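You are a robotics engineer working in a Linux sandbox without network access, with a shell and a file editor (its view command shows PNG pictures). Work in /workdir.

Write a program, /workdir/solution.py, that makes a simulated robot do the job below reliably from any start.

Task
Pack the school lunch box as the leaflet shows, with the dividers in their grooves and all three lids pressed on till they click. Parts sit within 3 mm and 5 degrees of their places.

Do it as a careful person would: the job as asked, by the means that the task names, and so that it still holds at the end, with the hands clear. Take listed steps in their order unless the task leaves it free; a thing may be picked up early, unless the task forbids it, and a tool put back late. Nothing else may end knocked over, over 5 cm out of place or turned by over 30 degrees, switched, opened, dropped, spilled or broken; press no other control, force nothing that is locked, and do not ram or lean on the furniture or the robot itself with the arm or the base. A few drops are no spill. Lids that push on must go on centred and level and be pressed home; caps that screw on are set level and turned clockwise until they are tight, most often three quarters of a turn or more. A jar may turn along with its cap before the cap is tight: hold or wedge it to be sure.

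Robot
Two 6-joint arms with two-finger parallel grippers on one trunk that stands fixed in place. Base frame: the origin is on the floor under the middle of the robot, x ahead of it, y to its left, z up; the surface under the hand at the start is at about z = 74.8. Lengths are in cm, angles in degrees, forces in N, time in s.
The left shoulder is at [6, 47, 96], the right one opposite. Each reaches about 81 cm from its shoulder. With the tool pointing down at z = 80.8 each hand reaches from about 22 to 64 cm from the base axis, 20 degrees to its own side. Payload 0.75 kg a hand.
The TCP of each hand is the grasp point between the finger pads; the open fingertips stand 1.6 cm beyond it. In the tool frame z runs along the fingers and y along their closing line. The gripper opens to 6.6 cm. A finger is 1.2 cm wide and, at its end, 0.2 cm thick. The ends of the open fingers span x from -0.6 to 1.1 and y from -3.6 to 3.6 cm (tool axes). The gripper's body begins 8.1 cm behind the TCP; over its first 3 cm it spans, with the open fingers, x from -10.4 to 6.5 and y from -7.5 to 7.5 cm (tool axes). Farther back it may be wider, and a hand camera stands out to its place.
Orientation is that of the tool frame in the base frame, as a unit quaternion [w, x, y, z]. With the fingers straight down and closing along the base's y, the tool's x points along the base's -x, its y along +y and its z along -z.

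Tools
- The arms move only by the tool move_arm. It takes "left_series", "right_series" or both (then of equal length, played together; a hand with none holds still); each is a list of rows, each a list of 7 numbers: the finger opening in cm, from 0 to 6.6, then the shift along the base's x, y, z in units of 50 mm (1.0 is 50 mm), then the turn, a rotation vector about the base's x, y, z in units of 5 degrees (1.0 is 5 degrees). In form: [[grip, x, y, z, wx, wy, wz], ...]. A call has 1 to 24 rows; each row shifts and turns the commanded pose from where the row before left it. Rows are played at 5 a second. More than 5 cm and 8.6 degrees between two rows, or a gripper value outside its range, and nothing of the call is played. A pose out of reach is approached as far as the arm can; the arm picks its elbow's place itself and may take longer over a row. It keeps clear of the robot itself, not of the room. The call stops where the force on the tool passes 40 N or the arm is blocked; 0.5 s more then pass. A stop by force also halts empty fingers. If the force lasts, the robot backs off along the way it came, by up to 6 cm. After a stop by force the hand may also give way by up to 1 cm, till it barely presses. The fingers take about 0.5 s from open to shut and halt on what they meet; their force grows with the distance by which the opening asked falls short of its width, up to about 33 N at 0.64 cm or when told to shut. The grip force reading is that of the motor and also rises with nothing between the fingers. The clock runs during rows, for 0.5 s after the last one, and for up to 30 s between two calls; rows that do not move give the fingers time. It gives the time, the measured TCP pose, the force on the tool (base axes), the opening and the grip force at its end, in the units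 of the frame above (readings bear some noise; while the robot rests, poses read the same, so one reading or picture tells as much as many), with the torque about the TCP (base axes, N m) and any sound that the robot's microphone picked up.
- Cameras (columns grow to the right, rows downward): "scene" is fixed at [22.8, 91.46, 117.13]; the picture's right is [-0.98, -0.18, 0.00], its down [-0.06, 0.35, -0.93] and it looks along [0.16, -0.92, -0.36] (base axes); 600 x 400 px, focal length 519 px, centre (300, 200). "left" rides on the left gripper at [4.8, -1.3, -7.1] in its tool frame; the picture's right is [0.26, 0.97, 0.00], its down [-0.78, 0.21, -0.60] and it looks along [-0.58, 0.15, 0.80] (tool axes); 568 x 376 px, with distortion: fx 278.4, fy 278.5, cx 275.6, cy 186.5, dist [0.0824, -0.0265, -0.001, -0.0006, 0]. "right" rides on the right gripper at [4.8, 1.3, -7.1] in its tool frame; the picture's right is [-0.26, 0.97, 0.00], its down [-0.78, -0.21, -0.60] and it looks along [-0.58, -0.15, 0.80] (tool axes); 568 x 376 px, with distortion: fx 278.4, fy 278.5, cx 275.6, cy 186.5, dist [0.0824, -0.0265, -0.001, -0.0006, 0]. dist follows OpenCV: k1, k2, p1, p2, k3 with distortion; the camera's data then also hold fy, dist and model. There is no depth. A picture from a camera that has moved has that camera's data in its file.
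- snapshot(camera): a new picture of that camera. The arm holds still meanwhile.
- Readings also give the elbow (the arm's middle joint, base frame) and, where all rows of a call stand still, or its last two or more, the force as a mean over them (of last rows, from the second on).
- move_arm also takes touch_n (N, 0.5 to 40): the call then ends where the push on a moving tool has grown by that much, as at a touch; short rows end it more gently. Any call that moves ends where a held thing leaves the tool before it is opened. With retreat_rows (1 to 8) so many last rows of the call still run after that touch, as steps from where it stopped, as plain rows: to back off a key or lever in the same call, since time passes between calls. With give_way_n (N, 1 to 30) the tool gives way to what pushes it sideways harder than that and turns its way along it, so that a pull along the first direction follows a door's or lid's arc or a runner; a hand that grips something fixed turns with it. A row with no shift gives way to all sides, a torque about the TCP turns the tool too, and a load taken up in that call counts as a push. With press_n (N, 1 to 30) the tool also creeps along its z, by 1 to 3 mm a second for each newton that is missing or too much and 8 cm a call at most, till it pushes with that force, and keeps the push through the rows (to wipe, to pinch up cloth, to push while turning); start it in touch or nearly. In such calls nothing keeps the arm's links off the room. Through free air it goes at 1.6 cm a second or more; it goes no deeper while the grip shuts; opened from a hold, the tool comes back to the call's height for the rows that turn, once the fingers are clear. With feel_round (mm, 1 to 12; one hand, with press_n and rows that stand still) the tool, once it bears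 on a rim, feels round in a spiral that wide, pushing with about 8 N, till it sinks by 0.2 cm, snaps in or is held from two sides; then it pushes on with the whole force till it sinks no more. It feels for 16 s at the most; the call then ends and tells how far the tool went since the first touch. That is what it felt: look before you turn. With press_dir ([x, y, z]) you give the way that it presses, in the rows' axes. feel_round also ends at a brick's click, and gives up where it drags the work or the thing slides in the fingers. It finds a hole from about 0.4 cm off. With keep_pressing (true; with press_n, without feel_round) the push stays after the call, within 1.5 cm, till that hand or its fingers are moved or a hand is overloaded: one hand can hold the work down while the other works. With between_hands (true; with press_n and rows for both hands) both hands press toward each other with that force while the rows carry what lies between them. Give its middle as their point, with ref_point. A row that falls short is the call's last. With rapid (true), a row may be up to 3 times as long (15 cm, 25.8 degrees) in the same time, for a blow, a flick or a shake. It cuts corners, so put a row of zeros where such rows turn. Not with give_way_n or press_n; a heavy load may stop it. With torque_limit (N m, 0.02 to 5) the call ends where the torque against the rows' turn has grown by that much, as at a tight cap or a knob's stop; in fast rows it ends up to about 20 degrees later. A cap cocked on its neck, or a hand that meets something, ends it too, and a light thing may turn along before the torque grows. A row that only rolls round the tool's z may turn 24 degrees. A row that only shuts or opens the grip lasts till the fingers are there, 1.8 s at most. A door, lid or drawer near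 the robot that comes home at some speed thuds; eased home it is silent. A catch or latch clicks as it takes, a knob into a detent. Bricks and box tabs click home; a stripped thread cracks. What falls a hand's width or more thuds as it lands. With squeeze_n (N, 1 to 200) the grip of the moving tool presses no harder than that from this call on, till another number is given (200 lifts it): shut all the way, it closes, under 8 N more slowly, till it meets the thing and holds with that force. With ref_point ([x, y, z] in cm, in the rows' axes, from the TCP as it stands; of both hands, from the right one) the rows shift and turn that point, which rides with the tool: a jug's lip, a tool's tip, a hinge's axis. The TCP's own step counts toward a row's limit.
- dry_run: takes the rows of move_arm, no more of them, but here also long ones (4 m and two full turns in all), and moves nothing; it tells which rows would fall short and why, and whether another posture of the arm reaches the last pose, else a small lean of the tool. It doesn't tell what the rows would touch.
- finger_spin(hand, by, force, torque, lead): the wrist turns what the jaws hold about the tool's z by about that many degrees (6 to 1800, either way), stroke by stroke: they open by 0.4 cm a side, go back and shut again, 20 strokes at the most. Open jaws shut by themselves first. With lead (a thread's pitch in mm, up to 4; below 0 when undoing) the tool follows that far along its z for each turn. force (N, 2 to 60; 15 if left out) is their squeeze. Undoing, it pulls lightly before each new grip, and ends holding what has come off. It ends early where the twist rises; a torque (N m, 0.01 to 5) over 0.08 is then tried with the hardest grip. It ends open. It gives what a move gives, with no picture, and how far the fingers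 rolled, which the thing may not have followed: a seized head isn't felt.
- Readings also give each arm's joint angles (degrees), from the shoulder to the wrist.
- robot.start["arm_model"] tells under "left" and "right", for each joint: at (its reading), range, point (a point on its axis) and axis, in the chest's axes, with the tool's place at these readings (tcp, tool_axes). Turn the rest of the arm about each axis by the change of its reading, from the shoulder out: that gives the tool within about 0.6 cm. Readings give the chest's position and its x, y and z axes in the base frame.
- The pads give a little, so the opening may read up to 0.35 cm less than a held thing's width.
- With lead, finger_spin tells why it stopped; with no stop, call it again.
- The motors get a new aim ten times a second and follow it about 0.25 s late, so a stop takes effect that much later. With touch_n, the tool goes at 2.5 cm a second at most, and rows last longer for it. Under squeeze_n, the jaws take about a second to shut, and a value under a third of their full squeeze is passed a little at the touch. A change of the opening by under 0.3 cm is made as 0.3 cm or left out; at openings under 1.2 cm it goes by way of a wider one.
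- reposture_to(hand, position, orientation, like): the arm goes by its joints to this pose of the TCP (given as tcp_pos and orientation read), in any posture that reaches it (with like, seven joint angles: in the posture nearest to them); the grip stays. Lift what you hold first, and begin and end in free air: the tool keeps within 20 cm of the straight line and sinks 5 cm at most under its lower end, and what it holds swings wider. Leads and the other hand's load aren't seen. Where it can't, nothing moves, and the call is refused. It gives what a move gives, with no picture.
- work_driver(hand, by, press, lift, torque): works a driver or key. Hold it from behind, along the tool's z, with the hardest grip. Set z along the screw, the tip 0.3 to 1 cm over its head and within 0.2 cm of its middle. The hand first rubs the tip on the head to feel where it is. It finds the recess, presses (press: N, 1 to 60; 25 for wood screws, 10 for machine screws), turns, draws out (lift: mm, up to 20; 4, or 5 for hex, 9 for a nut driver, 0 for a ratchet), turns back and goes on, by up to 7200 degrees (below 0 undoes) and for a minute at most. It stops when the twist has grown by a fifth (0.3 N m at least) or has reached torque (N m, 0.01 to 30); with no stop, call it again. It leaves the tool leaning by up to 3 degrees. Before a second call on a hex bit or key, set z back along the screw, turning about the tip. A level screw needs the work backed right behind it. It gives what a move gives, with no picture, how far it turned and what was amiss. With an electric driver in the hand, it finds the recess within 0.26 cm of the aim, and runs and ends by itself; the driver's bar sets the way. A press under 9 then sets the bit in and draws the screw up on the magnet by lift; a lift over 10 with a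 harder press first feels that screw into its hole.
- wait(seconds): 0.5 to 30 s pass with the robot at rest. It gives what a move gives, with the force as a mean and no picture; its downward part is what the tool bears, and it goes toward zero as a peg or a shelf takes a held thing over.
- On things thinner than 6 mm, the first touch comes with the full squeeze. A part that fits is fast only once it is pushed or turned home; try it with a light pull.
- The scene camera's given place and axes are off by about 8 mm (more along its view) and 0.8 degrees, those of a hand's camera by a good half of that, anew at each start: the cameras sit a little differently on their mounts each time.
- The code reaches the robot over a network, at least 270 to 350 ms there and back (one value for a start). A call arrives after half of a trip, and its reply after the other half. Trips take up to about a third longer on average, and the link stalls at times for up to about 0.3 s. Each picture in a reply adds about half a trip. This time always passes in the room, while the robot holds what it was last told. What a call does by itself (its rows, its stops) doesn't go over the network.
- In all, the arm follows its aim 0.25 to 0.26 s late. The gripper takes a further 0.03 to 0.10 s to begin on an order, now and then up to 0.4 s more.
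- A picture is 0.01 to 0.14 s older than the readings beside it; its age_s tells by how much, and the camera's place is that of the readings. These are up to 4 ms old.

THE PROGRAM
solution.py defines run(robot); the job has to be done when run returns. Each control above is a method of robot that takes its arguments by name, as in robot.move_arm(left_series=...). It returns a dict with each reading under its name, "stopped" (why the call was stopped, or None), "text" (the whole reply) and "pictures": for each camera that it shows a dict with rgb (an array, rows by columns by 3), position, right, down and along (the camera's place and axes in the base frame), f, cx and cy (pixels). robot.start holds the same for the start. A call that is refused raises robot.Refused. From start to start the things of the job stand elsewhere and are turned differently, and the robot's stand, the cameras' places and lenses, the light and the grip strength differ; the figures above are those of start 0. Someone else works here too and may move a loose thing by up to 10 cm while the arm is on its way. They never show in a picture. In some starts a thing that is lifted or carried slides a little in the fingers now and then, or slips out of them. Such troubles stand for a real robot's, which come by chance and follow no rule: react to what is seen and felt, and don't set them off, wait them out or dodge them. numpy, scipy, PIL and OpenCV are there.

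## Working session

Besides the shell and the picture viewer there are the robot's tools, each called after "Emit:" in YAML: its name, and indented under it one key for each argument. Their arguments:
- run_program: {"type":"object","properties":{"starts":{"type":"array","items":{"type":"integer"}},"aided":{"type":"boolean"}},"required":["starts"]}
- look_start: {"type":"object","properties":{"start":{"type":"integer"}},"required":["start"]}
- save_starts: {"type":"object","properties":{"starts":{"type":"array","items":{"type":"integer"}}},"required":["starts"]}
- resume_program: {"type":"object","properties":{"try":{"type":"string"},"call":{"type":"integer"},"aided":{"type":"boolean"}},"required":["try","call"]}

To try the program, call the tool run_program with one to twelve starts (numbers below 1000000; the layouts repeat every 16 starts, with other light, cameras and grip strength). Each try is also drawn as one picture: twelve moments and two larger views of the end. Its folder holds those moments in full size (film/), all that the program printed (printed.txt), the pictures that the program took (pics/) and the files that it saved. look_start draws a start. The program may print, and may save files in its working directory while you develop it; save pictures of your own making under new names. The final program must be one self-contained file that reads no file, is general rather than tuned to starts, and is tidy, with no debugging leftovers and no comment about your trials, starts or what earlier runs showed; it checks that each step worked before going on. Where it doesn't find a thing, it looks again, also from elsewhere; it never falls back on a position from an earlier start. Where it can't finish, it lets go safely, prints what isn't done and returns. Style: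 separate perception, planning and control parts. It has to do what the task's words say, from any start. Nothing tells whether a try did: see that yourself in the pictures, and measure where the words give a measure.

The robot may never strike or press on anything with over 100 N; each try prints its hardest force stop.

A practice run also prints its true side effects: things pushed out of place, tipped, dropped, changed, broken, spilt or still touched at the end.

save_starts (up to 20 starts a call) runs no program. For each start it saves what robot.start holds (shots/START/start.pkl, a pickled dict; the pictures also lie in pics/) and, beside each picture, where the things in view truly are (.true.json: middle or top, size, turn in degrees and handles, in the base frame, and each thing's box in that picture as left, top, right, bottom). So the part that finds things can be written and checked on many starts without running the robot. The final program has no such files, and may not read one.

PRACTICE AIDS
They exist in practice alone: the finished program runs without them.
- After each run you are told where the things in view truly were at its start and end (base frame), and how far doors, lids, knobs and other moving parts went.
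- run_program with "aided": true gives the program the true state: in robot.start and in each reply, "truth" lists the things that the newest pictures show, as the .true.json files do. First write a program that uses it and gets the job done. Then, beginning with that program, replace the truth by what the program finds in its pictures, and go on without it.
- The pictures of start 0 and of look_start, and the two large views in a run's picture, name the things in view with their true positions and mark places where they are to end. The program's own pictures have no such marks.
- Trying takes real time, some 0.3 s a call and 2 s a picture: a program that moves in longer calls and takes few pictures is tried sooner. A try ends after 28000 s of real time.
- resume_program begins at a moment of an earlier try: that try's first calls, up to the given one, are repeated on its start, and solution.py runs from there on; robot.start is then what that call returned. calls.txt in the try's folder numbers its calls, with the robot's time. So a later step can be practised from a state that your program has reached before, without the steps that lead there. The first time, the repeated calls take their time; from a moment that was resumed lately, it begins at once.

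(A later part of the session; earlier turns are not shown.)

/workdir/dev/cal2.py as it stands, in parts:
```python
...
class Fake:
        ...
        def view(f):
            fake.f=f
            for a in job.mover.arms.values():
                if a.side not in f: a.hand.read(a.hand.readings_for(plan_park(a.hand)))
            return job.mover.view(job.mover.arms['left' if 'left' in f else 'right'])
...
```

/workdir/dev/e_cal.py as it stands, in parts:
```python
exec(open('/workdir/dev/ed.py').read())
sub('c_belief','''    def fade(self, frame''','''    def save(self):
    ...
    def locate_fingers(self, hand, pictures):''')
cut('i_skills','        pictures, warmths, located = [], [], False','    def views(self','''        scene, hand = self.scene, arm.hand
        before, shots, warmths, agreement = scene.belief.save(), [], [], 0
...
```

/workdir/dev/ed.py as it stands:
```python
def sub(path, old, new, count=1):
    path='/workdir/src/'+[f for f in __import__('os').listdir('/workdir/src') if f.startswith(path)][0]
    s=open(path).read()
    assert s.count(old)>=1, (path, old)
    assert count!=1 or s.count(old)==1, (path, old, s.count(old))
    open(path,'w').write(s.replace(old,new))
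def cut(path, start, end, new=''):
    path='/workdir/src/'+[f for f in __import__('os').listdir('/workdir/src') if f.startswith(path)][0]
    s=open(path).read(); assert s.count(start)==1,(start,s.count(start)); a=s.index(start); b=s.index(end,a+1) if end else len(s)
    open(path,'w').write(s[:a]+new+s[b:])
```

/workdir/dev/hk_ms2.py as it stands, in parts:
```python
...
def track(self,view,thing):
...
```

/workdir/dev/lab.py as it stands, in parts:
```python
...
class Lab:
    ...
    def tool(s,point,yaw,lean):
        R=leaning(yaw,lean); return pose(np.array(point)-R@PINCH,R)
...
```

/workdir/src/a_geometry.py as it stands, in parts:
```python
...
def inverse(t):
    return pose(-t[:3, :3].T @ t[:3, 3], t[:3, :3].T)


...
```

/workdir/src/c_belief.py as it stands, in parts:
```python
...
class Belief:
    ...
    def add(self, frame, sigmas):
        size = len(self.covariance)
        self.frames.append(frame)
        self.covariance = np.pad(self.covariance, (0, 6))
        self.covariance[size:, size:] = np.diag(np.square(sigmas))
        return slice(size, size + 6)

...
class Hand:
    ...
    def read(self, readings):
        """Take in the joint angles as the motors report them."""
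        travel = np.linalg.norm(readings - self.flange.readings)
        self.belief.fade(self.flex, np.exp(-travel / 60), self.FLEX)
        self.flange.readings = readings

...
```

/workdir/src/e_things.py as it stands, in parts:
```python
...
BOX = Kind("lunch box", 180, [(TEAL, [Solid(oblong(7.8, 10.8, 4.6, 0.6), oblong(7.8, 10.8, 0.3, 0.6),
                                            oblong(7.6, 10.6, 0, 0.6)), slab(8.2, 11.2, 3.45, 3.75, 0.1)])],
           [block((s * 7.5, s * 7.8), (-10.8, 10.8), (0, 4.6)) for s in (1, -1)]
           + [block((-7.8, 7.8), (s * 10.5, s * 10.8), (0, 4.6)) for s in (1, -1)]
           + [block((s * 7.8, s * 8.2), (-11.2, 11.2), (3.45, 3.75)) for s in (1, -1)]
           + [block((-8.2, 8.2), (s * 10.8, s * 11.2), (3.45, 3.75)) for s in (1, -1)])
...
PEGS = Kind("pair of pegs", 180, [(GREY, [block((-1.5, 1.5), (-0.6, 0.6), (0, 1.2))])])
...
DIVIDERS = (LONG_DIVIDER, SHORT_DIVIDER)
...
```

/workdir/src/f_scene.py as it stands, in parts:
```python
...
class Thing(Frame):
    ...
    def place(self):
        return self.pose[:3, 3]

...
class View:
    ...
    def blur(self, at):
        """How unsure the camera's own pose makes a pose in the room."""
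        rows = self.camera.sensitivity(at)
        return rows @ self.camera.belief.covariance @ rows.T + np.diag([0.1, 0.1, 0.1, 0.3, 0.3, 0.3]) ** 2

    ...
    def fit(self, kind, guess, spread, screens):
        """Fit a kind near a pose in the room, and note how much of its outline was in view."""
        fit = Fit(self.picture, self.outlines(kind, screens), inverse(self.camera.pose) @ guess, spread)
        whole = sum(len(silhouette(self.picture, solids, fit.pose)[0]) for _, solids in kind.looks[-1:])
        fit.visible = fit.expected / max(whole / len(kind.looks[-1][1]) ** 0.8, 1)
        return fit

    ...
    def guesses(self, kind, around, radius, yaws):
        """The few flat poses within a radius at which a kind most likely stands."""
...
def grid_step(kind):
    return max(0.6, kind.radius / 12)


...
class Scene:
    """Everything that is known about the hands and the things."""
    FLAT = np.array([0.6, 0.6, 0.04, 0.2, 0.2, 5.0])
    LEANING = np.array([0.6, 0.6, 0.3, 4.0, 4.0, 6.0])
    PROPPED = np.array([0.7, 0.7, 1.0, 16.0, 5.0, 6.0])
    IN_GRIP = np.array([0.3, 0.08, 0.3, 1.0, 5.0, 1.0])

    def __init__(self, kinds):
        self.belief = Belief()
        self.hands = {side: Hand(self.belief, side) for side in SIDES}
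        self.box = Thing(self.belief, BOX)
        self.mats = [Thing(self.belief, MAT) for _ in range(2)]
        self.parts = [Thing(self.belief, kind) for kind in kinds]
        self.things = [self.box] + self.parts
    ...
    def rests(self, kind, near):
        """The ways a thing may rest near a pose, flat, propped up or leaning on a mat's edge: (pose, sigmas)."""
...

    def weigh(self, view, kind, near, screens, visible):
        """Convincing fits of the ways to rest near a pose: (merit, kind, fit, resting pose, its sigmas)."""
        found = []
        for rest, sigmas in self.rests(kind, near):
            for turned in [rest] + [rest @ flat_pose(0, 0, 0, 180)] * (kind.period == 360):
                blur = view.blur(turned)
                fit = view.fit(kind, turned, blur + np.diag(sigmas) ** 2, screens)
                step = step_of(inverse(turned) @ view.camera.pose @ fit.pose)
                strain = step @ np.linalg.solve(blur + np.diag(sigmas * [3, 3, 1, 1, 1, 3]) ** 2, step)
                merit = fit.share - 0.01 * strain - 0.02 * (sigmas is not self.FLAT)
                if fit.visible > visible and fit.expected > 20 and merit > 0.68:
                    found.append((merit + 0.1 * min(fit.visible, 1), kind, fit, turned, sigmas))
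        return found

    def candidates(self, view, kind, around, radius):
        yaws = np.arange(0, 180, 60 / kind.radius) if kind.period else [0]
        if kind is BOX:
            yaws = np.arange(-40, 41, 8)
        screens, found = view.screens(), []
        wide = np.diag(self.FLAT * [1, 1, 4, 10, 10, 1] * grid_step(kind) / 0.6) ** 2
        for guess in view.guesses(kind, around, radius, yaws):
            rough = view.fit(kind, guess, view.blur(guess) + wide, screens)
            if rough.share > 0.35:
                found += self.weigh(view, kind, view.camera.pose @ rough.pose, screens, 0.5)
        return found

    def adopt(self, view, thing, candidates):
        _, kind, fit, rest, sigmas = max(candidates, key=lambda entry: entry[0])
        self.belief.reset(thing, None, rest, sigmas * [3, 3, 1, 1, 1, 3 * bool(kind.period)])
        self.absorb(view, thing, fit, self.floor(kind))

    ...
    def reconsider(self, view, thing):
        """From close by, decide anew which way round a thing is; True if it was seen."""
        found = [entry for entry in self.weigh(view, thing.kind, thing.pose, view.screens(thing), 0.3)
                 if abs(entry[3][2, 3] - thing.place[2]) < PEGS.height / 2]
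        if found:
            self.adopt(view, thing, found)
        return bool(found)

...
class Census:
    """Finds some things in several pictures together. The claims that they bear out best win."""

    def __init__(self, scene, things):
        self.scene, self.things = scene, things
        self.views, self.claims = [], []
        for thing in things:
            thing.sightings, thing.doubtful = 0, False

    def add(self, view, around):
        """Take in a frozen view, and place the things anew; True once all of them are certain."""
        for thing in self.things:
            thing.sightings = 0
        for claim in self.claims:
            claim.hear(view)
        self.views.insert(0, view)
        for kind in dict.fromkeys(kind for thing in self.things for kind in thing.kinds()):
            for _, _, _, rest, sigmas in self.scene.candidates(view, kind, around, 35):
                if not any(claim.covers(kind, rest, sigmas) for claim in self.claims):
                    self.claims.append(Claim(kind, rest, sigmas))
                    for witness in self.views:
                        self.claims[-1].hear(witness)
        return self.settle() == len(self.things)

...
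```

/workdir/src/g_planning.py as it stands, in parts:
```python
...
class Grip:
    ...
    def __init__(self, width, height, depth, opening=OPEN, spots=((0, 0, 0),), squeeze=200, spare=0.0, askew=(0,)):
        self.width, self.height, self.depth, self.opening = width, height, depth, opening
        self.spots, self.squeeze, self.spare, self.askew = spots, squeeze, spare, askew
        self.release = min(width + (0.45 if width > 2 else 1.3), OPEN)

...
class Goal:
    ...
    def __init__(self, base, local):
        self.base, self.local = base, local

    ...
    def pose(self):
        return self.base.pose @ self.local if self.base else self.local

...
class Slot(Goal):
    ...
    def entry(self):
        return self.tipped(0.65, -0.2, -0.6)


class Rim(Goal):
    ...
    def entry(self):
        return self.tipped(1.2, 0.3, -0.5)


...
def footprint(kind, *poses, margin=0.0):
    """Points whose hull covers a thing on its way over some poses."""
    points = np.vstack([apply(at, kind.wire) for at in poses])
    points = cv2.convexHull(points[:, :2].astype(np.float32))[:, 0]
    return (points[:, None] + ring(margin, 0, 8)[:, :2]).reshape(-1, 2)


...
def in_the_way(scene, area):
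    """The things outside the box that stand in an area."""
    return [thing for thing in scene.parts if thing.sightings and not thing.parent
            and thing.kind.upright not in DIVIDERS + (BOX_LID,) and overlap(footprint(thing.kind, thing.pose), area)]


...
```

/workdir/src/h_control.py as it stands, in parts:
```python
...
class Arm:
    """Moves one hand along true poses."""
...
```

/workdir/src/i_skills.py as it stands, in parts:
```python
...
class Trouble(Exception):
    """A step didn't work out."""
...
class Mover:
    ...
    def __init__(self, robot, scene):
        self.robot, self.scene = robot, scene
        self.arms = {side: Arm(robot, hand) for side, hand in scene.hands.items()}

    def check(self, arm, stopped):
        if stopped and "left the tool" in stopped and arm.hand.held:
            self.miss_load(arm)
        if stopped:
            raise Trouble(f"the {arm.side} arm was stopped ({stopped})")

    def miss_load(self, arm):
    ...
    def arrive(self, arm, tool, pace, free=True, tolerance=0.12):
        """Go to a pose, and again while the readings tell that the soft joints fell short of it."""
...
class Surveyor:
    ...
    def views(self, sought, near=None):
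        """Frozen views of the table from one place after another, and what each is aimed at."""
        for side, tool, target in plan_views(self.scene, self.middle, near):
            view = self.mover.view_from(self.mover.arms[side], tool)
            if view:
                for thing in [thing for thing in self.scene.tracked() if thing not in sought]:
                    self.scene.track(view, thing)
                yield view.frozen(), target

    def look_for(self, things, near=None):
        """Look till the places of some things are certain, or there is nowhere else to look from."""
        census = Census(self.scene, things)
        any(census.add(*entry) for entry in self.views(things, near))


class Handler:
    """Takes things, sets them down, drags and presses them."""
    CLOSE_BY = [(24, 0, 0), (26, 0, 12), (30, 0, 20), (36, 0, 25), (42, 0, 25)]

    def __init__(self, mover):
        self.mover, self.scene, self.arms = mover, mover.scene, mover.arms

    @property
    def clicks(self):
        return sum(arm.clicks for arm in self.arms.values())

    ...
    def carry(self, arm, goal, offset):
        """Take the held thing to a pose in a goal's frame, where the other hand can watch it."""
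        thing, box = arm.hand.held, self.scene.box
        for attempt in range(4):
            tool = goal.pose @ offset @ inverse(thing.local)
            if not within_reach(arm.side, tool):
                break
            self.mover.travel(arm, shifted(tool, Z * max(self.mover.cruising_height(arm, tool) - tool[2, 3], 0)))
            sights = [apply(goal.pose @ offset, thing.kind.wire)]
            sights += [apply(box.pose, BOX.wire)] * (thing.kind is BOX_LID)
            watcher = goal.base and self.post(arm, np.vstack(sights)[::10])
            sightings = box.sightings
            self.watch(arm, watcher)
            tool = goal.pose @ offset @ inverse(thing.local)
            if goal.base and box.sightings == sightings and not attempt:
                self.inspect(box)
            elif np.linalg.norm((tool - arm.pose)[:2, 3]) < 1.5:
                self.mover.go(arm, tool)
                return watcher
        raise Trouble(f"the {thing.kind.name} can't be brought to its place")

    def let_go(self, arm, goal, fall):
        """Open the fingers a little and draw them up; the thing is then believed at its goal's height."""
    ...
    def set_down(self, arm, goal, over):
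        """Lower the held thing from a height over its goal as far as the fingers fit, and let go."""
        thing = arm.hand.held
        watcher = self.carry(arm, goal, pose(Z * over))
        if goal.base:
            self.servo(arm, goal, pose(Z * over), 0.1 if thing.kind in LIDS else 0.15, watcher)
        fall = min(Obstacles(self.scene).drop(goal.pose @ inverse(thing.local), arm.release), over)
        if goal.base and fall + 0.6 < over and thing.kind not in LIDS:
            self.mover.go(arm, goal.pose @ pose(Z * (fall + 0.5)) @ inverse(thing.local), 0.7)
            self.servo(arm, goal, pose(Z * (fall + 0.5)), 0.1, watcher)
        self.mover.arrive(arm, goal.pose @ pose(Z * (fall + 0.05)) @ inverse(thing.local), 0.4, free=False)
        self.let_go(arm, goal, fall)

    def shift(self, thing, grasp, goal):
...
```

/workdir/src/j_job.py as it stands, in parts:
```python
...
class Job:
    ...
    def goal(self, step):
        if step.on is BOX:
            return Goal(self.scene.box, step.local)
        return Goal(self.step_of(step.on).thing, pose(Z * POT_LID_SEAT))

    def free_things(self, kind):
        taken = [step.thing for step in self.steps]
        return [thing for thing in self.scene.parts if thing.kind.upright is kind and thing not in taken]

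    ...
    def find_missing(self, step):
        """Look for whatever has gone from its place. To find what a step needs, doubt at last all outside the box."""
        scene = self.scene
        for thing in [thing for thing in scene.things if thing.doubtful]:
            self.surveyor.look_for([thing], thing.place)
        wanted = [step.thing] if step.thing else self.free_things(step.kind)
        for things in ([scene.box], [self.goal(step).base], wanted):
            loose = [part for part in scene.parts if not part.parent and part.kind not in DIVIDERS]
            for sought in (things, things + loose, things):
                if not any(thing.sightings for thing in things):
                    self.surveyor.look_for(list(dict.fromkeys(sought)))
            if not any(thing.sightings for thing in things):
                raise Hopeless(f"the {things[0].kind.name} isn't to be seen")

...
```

```bash
cd /workdir && cat dev/off1.py; cat dev/drop.py; sleep 200; cat tmp/a.txt; python dev/cal6.py ord ordd
```

```text
exec(open('/workdir/dev/u1.py').read())
import json
def loadpic(run,name,warmth):
    d=f'/workdir/runs/{run}/pics/{name}'; c=json.load(open(d+'.json')); c['rgb']=np.ascontiguousarray(cv2.imread(d+'.png')[...,::-1])
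    return Picture(c,warmth)
def boxfit(p,around,cam=None):
    sc=Scene([LONG_DIVIDER]); camf=Frame(sc.belief,None,p.given if cam is None else cam,[.8,.8,.8,2.5,2.5,2.5])
    v=View(sc,p,camf); v.grippers=[(sc.hands['right'].camera.local,fingers(6.6))]
    best=None
    for dx,dy in itertools.product((-2,0,2),repeat=2):
        f=v.fit(BOX,flat_pose(around[0]+dx,around[1]+dy,TABLE,0),np.diag([1,1,1,3,3,3.])**2,v.grippers)
        if best is None or f.matched>best.matched: best=f
    return v,best
if __name__=='__main__' and len(sys.argv)>1:
  for name in sys.argv[1:]:
    p=loadpic('026_start161',name,1.13); v,b=boxfit(p,(37.5,17))
    B=v.camera.pose@b.pose; best=None
    for z,pitch,x in itertools.product((0.33,1.5,3,5.5,8.5),(-16,-8,0,8,16),(0,)):
        f=v.fit(LONG_DIVIDER,B@pose((x,3.6,z),about_y(pitch)),np.diag([.8,.15,.8,1.5,4,1.])**2,v.grippers)
        if best is None or f.matched>best.matched: best=f
    L=inverse(b.pose)@best.pose
    print(name,'box',b.matched,b.expected,B[:3,3],'div',best.matched,best.expected,step_of(L),'foot corners',apply(L,[[7.45,0,0],[-7.45,0,0]]).ravel())


# ---------------------------------------------------------------- development: let things fall on purpose
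_rng=np.random.default_rng(); _dropped=set(); _take=Handler.take
DROPS=dict(kinds=(str(_rng.choice(['long divider','short divider'])),str(_rng.choice(['purple pot','yellow pot'])),'muffin'),until=99)
def take(s,thing,grasp,lift=2.0):
    ok=_take(s,thing,grasp,lift)
    if ok and lift>1 and thing.kind.name in DROPS['kinds'] and thing.kind is thing.kind.upright and thing.kind.name not in _dropped and TR.packing==thing.kind.name:
        arm=s.arms[grasp.side]; off=_rng.uniform(-.7,.7); note('DROP',thing.kind.name,round(off,2)); _dropped.add(thing.kind.name)
        if thing.kind in DIVIDERS: s.mover.go(arm,shifted(arm.pose,Z*3.5+arm.pose[:3,1]*off),1.5)
        else:
            up=shifted(arm.pose,Z*2.0)
            ts=[t for t in (up@pose(rotation=about_y(a)) for a in (55,-55,45,-45)) if within_range(joints_for(arm.side,t),5) and stretch(arm.side,t)<59 and Obstacles(s.scene).clearance(t,OPEN)>.3]
            s.mover.go(arm,ts[0] if ts else up,1.5)
        arm.set_grip(min(arm.release+.6,OPEN),4); s.mover.miss_load(arm)
    return ok
Handler.take=take
_pack=Job.pack
def pack(s,step):
    TR.packing=step.kind.name
    _pack(s,step)
    if s.steps.index(step)+1>=DROPS['until']: raise Hopeless('enough')
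Job.pack=pack; TR.packing=None
traced(Job,'turn_up'); traced(Handler,'hand_over'); traced(Handler,'meet',lambda r,s,g,t,f,goal:note('MEET',t.hand.opening,g.hand.held.groove_seen),False)
ord 96 mean 0.172 p90 0.26 max 0.57 >.6: 0 share 0.889
     144:0.17/0.21 145:0.18/0.22 146:0.09/0.57 148:0.10/0.15 150:0.14/0.14 153:0.26/0.35 154:0.14/0.20 157:0.15/0.41 161:0.24/0.27 170:0.14/0.15 171:0.16/0.20 172:0.13/0.30 173:0.24/0.27 174:0.09/0.11 175:0.15/0.18 177:0.20/0.24/workdir/dev/cal6.py:24: RuntimeWarning: Mean of empty slice.
  print(tag,len(e),'mean %.3f p90 %.2f max %.2f'%(e.mean(),np.percentile(e,90),e.max()),'>.6:',(e>.6).sum(),'share %.3f'%np.mean([m/max(x,1) for v in K.values() for m,x,_ in v]))
numpy/_core/_methods.py:144: RuntimeWarning: invalid value encountered in scalar divide
  ret = ret.dtype.type(ret / rcount)
Traceback (most recent call last):
  File "/workdir/dev/cal6.py", line 24, in <module>
    print(tag,len(e),'mean %.3f p90 %.2f max %.2f'%(e.mean(),np.percentile(e,90),e.max()),'>.6:',(e>.6).sum(),'share %.3f'%np.mean([m/max(x,1) for v in K.values() for m,x,_ in v]))
                                                             ~~~~~~~~~~~~~^^^^^^
IndexError: index -1 is out of bounds for axis 0 with size 0
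```

```bash
cd /workdir && cat dev/u1.py | head -50; grep -n "def footprint" -A14 src/g_planning.py; cat > dev/e_ghost.py <<'E'
exec(open('/workdir/dev/ed.py').read())
sub('f_scene','''    IN_GRIP = np''','''    PERCHED = np.array([1.0, 1.0, 1.5, 12.0, 12.0, 8.0])
    IN_GRIP = np''')
sub('f_scene','''    def weigh(self, view, kind, near, screens, visible):
        """Convincing fits of the ways to rest near a pose: (merit, kind, fit, resting pose, its sigmas)."""
        found = []
        for rest, sigmas in self.rests(kind, near):
''','''    def weigh(self, view, kind, rests, screens, visible):
        """Convincing fits of some ways to rest: (merit, kind, fit, resting pose, its sigmas)."""
        found = []
        for rest, sigmas in rests:
''')
cut('f_scene','    def candidates(self','    def adopt(','''    def candidates(self, view, kind, around, radius, perched=False):
        """Convincing fits of a kind within a radius. If it is perched on other things, it may lie at any slant."""
        yaws = np.arange(0, 180, 60 / kind.radius) if kind.period else [0]
        if kind is BOX:
            yaws = np.arange(-40, 41, 8)
        screens, found = view.screens(), []
        wide = self.PERCHED if perched else self.FLAT * [1, 1, 4, 10, 10, 1] * grid_step(kind) / 0.6
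        for guess in view.guesses(kind, around, radius, yaws):
            rough = view.fit(kind, guess, view.blur(guess) + np.diag(wide) ** 2, screens)
            near = view.camera.pose @ rough.pose
            if rough.share > 0.35:
                found += self.weigh(view, kind, [(near, wide)] if perched else self.rests(kind, near), screens, 0.5)
        return found

''')
sub('f_scene','''        found = [entry for entry in self.weigh(view, thing.kind, thing.pose, view.screens(thing), 0.3)
                 if abs(entry[3][2, 3] - thing.place[2]) < PEGS.height / 2]
''','''        rests = [way for way in self.rests(thing.kind, thing.pose)
                 if abs(way[0][2, 3] - thing.place[2]) < PEGS.height / 2]
        found = self.weigh(view, thing.kind, rests, view.screens(thing), 0.3)
''')
sub('f_scene','''    def __init__(self, scene, things):
        self.scene, self.things = scene, things
''','''    def __init__(self, scene, things, perched=False):
        self.scene, self.things, self.perched = scene, things, perched
''')
sub('f_scene','self.scene.candidates(view, kind, around, 35):','self.scene.candidates(view, kind, around, 35, self.perched):')
sub('i_skills','''        self.arms = {side: Arm(robot, hand) for side, hand in scene.hands.items()}
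''','''        self.arms = {side: Arm(robot, hand) for side, hand in scene.hands.items()}
        self.bumps = []
''')
sub('i_skills','''        if stopped:
            raise Trouble(f"the {arm.side} arm was stopped''','''        if stopped:
            self.bumps.append(arm.pose[:3, 3])
            raise Trouble(f"the {arm.side} arm was stopped''')
sub('i_skills','''                    self.scene.track(view, thing)
''','''                    if self.scene.track(view, thing) is False and not thing.parent and thing.kind not in DIVIDERS:
                        thing.doubtful = thing is not self.scene.box
''')
cut('i_skills','    def look_for(self','\n\nclass Handler','''    def look_for(self, things, near=None, perched=False):
        """Look till the places of some things are certain, or there is nowhere else to look from."""
        census = Census(self.scene, things, perched)
        any(census.add(*entry) for entry in self.views(things, near))

    def look_round(self, place):
        """See whether the things round a place are still where they were."""
        list(itertools.islice(self.views([], place), 3))
''')
sub('i_skills','''            if goal.base and box.sightings == sightings and not attempt:
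''','''            if not goal.base and in_the_way(self.scene, footprint(thing.kind, goal.pose)):
                break
            if goal.base and box.sightings == sightings and not attempt:
''')
sub('i_skills','''        self.mover.arrive(arm, goal.pose @ pose(Z * (fall + 0.05)) @ inverse(thing.local), 0.4, free=False)
        self.let_go(arm, goal, fall)
''','''        tool = goal.pose @ pose(Z * (fall + 0.05)) @ inverse(thing.local)
        self.mover.arrive(arm, tool, 0.4, free=False)
        if not goal.base and arm.pose[2, 3] > tool[2, 3] + 1.0:
            self.mover.check(arm, "something is under it")
        self.let_go(arm, goal, fall)
''')
cut('j_job','        for thing in [thing for thing in scene.things if thing.doubtful]:','            if not any(thing.sightings for thing in things):\n                raise','''        while self.mover.bumps:
            self.surveyor.look_round(self.mover.bumps.pop())
        for thing in scene.things * 2:
            if thing.doubtful:
                self.surveyor.look_for([thing], thing.place)
        wanted = [step.thing] if step.thing else self.free_things(step.kind)
        for things in ([scene.box], [self.goal(step).base], wanted):
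            loose = [part for part in scene.parts if not part.parent and part.kind not in DIVIDERS]
            for sought, perched in [(things, False), (things + loose, False), (things, False), (things, True)]:
                if not any(thing.sightings for thing in things):
                    self.surveyor.look_for(list(dict.fromkeys(sought)), perched=perched)
''')
E
python dev/e_ghost.py && cat tmp/a.txt && python dev/cal6.py ord ordd
```

```text
exec(open('/workdir/dev/an.py').read())
import glob
def readlog(run):
    d=f'/workdir/runs/{run}'
    if os.path.exists(d+'/log.pkl'): return pickle.load(open(d+'/log.pkl','rb'))
    L=[]; fs=sorted(glob.glob(d+'/pics/*.png'),key=lambda f:int(os.path.basename(f).split('_')[0]))[3:]
    with open(d+'/log.pkls','rb') as f:
        while f.peek(1): L.append(pickle.load(f)); L[-1]['file']=fs[len(L)-1] if len(L)<=len(fs) else None
    return L
def fetch(s):
    r=s['c']['rgb']
    if r is None: s['c']['rgb']=np.ascontiguousarray(cv2.imread(s['file'])[...,::-1])
    elif r.ndim<3: s['c']['rgb']=cv2.imdecode(r,1)
    return s
def pic(s): return Picture(fetch(s)['c'],s.get('warmth',1.0))
class Lazy(list):
    def __getitem__(s,i):
        r=list.__getitem__(s,i)
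        return [fetch(x) for x in r] if isinstance(i,slice) else fetch(r)
def load(run): return Lazy(readlog(run))
def sheet(ims,cols,name,scale=1):
    ims=[cv2.resize(i,None,fx=scale,fy=scale,interpolation=cv2.INTER_AREA) if scale!=1 else i for i in ims]
    h=max(i.shape[0] for i in ims); w=max(i.shape[1] for i in ims)
    ims=[np.pad(i,((0,h-i.shape[0]),(0,w-i.shape[1]),(0,0))) for i in ims]
    while len(ims)%cols: ims.append(np.zeros_like(ims[0]))
    im=np.vstack([np.hstack(ims[k:k+cols]) for k in range(0,len(ims),cols)])
    cv2.imwrite(f'/workdir/tmp/{name}.png',im[...,::-1])
def label(im,t):
    im=np.ascontiguousarray(im).astype(np.uint8).copy(); cv2.putText(im,str(t),(4,18),0,.6,(255,255,0),2); return im
def wires(s,im=None,kinds=None):
    p=pic(s); im=(s['c']['rgb'] if im is None else im).copy()
    K={k.name:k for k in globals().values() if isinstance(k,Kind)}
    for n,P,k in s['things']:
        if k and (kinds is None or n in kinds):
            a=apply(inverse(s['cam'])@P,K[n].wire); a=a[a[:,2]>1]
            for x in p.pixels(a[::3]):
                if abs(x).max()<2000: cv2.circle(im,tuple(np.round(x).astype(int).tolist()),0,(255,0,0),-1)
    return im
KINDS={k.name:k for k in list(globals().values()) if isinstance(k,Kind) and k.upright is k}
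NAMES={'lunch box':'teal lunch box','sandwich':'sandwich quarter','purple pot':'purple snack pot','yellow pot':'yellow snack pot','muffin':'chocolate muffin','box lid':'lunch box lid'}
class FakeHand: pass
def parts_of(s,idx,P=None):
    n,Q,_=s['things'][idx]; P=Q if P is None else P; p=pic(s)
    bodies=[(t,fingers(o)+(PALM if k!=s['side'] else [])) for k,(t,o) in s['tools'].items()]
    bodies+=[(q,KINDS[m].body) for j,(m,q,k) in enumerate(s['things']) if k and j!=idx and m!='mat']
    screens=[(inverse(a)@s['cam'],b) for a,b in bodies]
    return p,View(None,p,None).outlines(KINDS[n],screens)(inverse(s['cam'])@P)
398:def footprint(kind, *poses, margin=0.0):
399-    """Points whose hull covers a thing on its way over some poses."""
400-    points = np.vstack([apply(at, kind.wire) for at in poses])
401-    points = cv2.convexHull(points[:, :2].astype(np.float32))[:, 0]
402-    return (points[:, None] + ring(margin, 0, 8)[:, :2]).reshape(-1, 2)
403-
404-
405-def overlap(first, second):
406-    hulls = [cv2.convexHull(points.astype(np.float32)) for points in (first, second)]
407-    return cv2.intersectConvexConvex(*hulls)[0] > 0
408-
409-
410-def in_the_way(scene, area):
411-    """The things outside the box that stand in an area."""
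412-    return [thing for thing in scene.parts if thing.sightings and not thing.parent
ord 96 mean 0.172 p90 0.26 max 0.57 >.6: 0 share 0.889
     144:0.17/0.21 145:0.18/0.22 146:0.09/0.57 148:0.10/0.15 150:0.14/0.14 153:0.26/0.35 154:0.14/0.20 157:0.15/0.41 161:0.24/0.27 170:0.14/0.15 171:0.16/0.20 172:0.13/0.30 173:0.24/0.27 174:0.09/0.11 175:0.15/0.18 177:0.20/0.24/workdir/dev/cal6.py:24: RuntimeWarning: Mean of empty slice.
  print(tag,len(e),'mean %.3f p90 %.2f max %.2f'%(e.mean(),np.percentile(e,90),e.max()),'>.6:',(e>.6).sum(),'share %.3f'%np.mean([m/max(x,1) for v in K.values() for m,x,_ in v]))
numpy/_core/_methods.py:144: RuntimeWarning: invalid value encountered in scalar divide
  ret = ret.dtype.type(ret / rcount)
Traceback (most recent call last):
  File "/workdir/dev/cal6.py", line 24, in <module>
    print(tag,len(e),'mean %.3f p90 %.2f max %.2f'%(e.mean(),np.percentile(e,90),e.max()),'>.6:',(e>.6).sum(),'share %.3f'%np.mean([m/max(x,1) for v in K.values() for m,x,_ in v]))
                                                             ~~~~~~~~~~~~~^^^^^^
IndexError: index -1 is out of bounds for axis 0 with size 0
```

```bash
cd /workdir; ls; ls tmp | head -50; cat tmp/a.txt | tail -20; ps aux | grep python | head; diff -r src backup/src_k | head -400
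```

```text
backup
dev
notes.txt
pics
runs
shots
solution.py
src
src_old
start0
tmp
truths.txt
view
a.png
a.txt
a020.png
a021.png
amb.png
b.png
c.txt
c1.txt
c2.txt
cal_old_0.pkl
cal_ord_0.pkl
cal_ordd_0.pkl
cal_s_0.pkl
cal_sc_0.pkl
chk_old.0
chk_ord.0
chk_ordd.0
chk_s.0
chk_sc.0
e.py
e1.py
h1a.txt
h1b.txt
jumps020.pkl
jumps021.pkl
o1
o1.txt
o2
o2.txt
off_old.0
off_ord.0
off_ordd.0
off_s.0
off_sc.0
plat.png
q.py
rp
s0.txt
s1.txt
s2.txt
sh.pkl
strip.png
t1.py
v.py
ordd cpu per trial 4.1
agent     2264  0.0  0.0   4320  2692 ?        S    14:00   0:00 grep python
diff -r src/c_belief.py backup/src_k/c_belief.py
40,47d39
<     def save(self):
<         return self.covariance.copy(), [dict(vars(frame)) for frame in self.frames]
< 
<     def restore(self, saved):
<         self.covariance = saved[0].copy()
<         for frame, state in zip(self.frames, saved[1]):
<             vars(frame).update(state)
< 
diff -r src/d_pictures.py backup/src_k/d_pictures.py
10c10
<     """A soft test of hue, saturation and brightness: each rises, holds and falls over four values.
---
>     """A soft test of hue, saturation and brightness: each rises, holds and falls over four values."""
12,15c12
<     A thing of a lone colour is seldom seen against that colour, so an edge within it is no outline."""
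< 
<     def __init__(self, hue, saturation, brightness, lone=False):
<         self.lone = lone
---
>     def __init__(self, hue, saturation, brightness):
149,150c146
<     ending = np.sqrt(inner) * (1 - (0.92 if getattr(colour, "lone", False) else 0.65) * outer)
<     score = step / (step + 0.075) * ending * (1 - sample(picture.gloom, line[:, 3:-3]))
---
>     score = step / (step + 0.075) * np.sqrt(inner) * (1 - 0.65 * outer) * (1 - sample(picture.gloom, line[:, 3:-3]))
diff -r src/e_things.py backup/src_k/e_things.py
13c13
< TEAL = Colour((150, 165, 198, 207), (0.12, 0.28), (8, 20), lone=True)
---
> TEAL = Colour((150, 165, 198, 207), (0.12, 0.28), (8, 20))
diff -r src/f_scene.py backup/src_k/f_scene.py
216d215
<     PERCHED = np.array([1.0, 1.0, 1.5, 12.0, 12.0, 8.0])
366,367c365,366
<     def weigh(self, view, kind, rests, screens, visible):
<         """Convincing fits of some ways to rest: (merit, kind, fit, resting pose, its sigmas)."""
---
>     def weigh(self, view, kind, near, screens, visible):
>         """Convincing fits of the ways to rest near a pose: (merit, kind, fit, resting pose, its sigmas)."""
369c368
<         for rest, sigmas in rests:
---
>         for rest, sigmas in self.rests(kind, near):
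380,381c379
<     def candidates(self, view, kind, around, radius, perched=False):
<         """Convincing fits of a kind within a radius. If it is perched on other things, it may lie at any slant."""
---
>     def candidates(self, view, kind, around, radius):
386c384
<         wide = self.PERCHED if perched else self.FLAT * [1, 1, 4, 10, 10, 1] * grid_step(kind) / 0.6
---
>         wide = np.diag(self.FLAT * [1, 1, 4, 10, 10, 1] * grid_step(kind) / 0.6) ** 2
388,389c386
<             rough = view.fit(kind, guess, view.blur(guess) + np.diag(wide) ** 2, screens)
<             near = view.camera.pose @ rough.pose
---
>             rough = view.fit(kind, guess, view.blur(guess) + wide, screens)
391c388
<                 found += self.weigh(view, kind, [(near, wide)] if perched else self.rests(kind, near), screens, 0.5)
---
>                 found += self.weigh(view, kind, view.camera.pose @ rough.pose, screens, 0.5)
411,413c408,409
<         rests = [way for way in self.rests(thing.kind, thing.pose)
<                  if abs(way[0][2, 3] - thing.place[2]) < PEGS.height / 2]
<         found = self.weigh(view, thing.kind, rests, view.screens(thing), 0.3)
---
>         found = [entry for entry in self.weigh(view, thing.kind, thing.pose, view.screens(thing), 0.3)
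>                  if abs(entry[3][2, 3] - thing.place[2]) < PEGS.height / 2]
436,459d431
<     def agreement(self, hand, shots):
<         """What share of the box's outline is where it is believed to be in a hand's shots: (joint readings, view)."""
<         shares, spread = [], np.diag([0.1, 0.1, 0.1, 0.3, 0.3, 0.3]) ** 2
<         for readings, view in shots:
<             hand.read(readings)
<             hand.flex.local = np.eye(4)
<             shares.append(view.fit(BOX, self.box.pose, spread, view.screens(self.box)).share)
<         return np.mean(shares)
< 
<     def take_in(self, hand, shots, before):
<         """Add a hand's shots of the box to a saved belief; gives their agreement.
< 
<         One that is misread while little is known misleads the later ones, so the best of several orders counts."""
<         outcomes = []
<         for first in range(len(shots)):
<             self.belief.restore(before)
<             for readings, view in shots[first:] + shots[:first]:
<                 hand.read(readings)
<                 self.follow(view, self.box)
<             outcomes.append((self.agreement(hand, shots), self.belief.save()))
<         agreement, best = max(outcomes, key=lambda outcome: outcome[0])
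<         self.belief.restore(best)
<         return agreement
< 
507,508c479,480
<     def __init__(self, scene, things, perched=False):
<         self.scene, self.things, self.perched = scene, things, perched
---
>     def __init__(self, scene, things):
>         self.scene, self.things = scene, things
521c493
<             for _, _, _, rest, sigmas in self.scene.candidates(view, kind, around, 35, self.perched):
---
>             for _, _, _, rest, sigmas in self.scene.candidates(view, kind, around, 35):
diff -r src/i_skills.py backup/src_k/i_skills.py
25d24
<         self.bumps = []
31d29
<             self.bumps.append(arm.pose[:3, 3])
172,173c170
<         scene, hand = self.scene, arm.hand
<         before, shots, warmths, agreement = scene.belief.save(), [], [], 0
---
>         pictures, warmths, located = [], [], False
175,186c172,181
<             view = self.mover.view_from(arm, viewpoint(hand, scene.box.place + Z, distance, swing, lean))
<             if view is None:
<                 continue
<             shots.append((hand.flange.readings, view))
<             if scene.follow(view, scene.box):
<                 warmths.append(view.warmth())
<                 hand.warmth = np.median(warmths)
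<             if len(shots) > 4:
<                 agreement = scene.take_in(hand, shots, before)
<                 if scene.locate_fingers(hand, [view.picture for _, view in shots]) and agreement > 0.8:
<                     return
<         if agreement < 0.5:
---
>             view = self.mover.view_from(arm, viewpoint(arm.hand, self.scene.box.place + Z, distance, swing, lean))
>             if view:
>                 if self.scene.follow(view, self.scene.box):
>                     warmths.append(view.warmth())
>                     arm.hand.warmth = np.median(warmths)
>                 pictures.append(view.picture)
>                 located = located or (len(pictures) > 3 and self.scene.locate_fingers(arm.hand, pictures))
>             if len(warmths) > 4 and located:
>                 return
>         if len(warmths) < 2:
195,196c190
<                     if self.scene.track(view, thing) is False and not thing.parent and thing.kind not in DIVIDERS:
<                         thing.doubtful = thing is not self.scene.box
---
>                     self.scene.track(view, thing)
199c193
<     def look_for(self, things, near=None, perched=False):
---
>     def look_for(self, things, near=None):
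201c195
<         census = Census(self.scene, things, perched)
---
>         census = Census(self.scene, things)
204,207d197
<     def look_round(self, place):
<         """See whether the things round a place are still where they were."""
<         list(itertools.islice(self.views([], place), 3))
< 
396,397d385
<             if not goal.base and in_the_way(self.scene, footprint(thing.kind, goal.pose)):
<                 break
434,437c422
<         tool = goal.pose @ pose(Z * (fall + 0.05)) @ inverse(thing.local)
<         self.mover.arrive(arm, tool, 0.4, free=False)
<         if not goal.base and arm.pose[2, 3] > tool[2, 3] + 1.0:
<             self.mover.check(arm, "something is under it")
---
>         self.mover.arrive(arm, goal.pose @ pose(Z * (fall + 0.05)) @ inverse(thing.local), 0.4, free=False)
diff -r src/j_job.py backup/src_k/j_job.py
177,181c177,178
<         while self.mover.bumps:
<             self.surveyor.look_round(self.mover.bumps.pop())
<         for thing in scene.things * 2:
<             if thing.doubtful:
<                 self.surveyor.look_for([thing], thing.place)
---
>         for thing in [thing for thing in scene.things if thing.doubtful]:
>             self.surveyor.look_for([thing], thing.place)
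185c182
<             for sought, perched in [(things, False), (things + loose, False), (things, False), (things, True)]:
---
>             for sought in (things, things + loose, things):
187c184
<                     self.surveyor.look_for(list(dict.fromkeys(sought)), perched=perched)
---
>                     self.surveyor.look_for(list(dict.fromkeys(sought)))
```

```bash
cd /workdir; python dev/cal6.py ord ordd 2>&1 | tail -20; wc -l src/*
```

```text
ord 96 mean 0.172 p90 0.26 max 0.57 >.6: 0 share 0.889
     144:0.17/0.21 145:0.18/0.22 146:0.09/0.57 148:0.10/0.15 150:0.14/0.14 153:0.26/0.35 154:0.14/0.20 157:0.15/0.41 161:0.24/0.27 170:0.14/0.15 171:0.16/0.20 172:0.13/0.30 173:0.24/0.27 174:0.09/0.11 175:0.15/0.18 177:0.20/0.24
ordd 96 mean 0.159 p90 0.25 max 0.38 >.6: 0 share 0.902
     144:0.25/0.34 145:0.21/0.23 146:0.09/0.11 148:0.10/0.12 150:0.13/0.16 153:0.20/0.38 154:0.13/0.17 157:0.15/0.16 161:0.17/0.23 170:0.15/0.15 171:0.13/0.14 172:0.11/0.13 173:0.17/0.24 174:0.08/0.13 175:0.13/0.14 177:0.27/0.29
   160 src/a_geometry.py
   131 src/b_kinematics.py
   166 src/c_belief.py
   219 src/d_pictures.py
   162 src/e_things.py
   538 src/f_scene.py
   663 src/g_planning.py
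   158 src/h_control.py
   546 src/i_skills.py
   404 src/j_job.py
  3147 total
```

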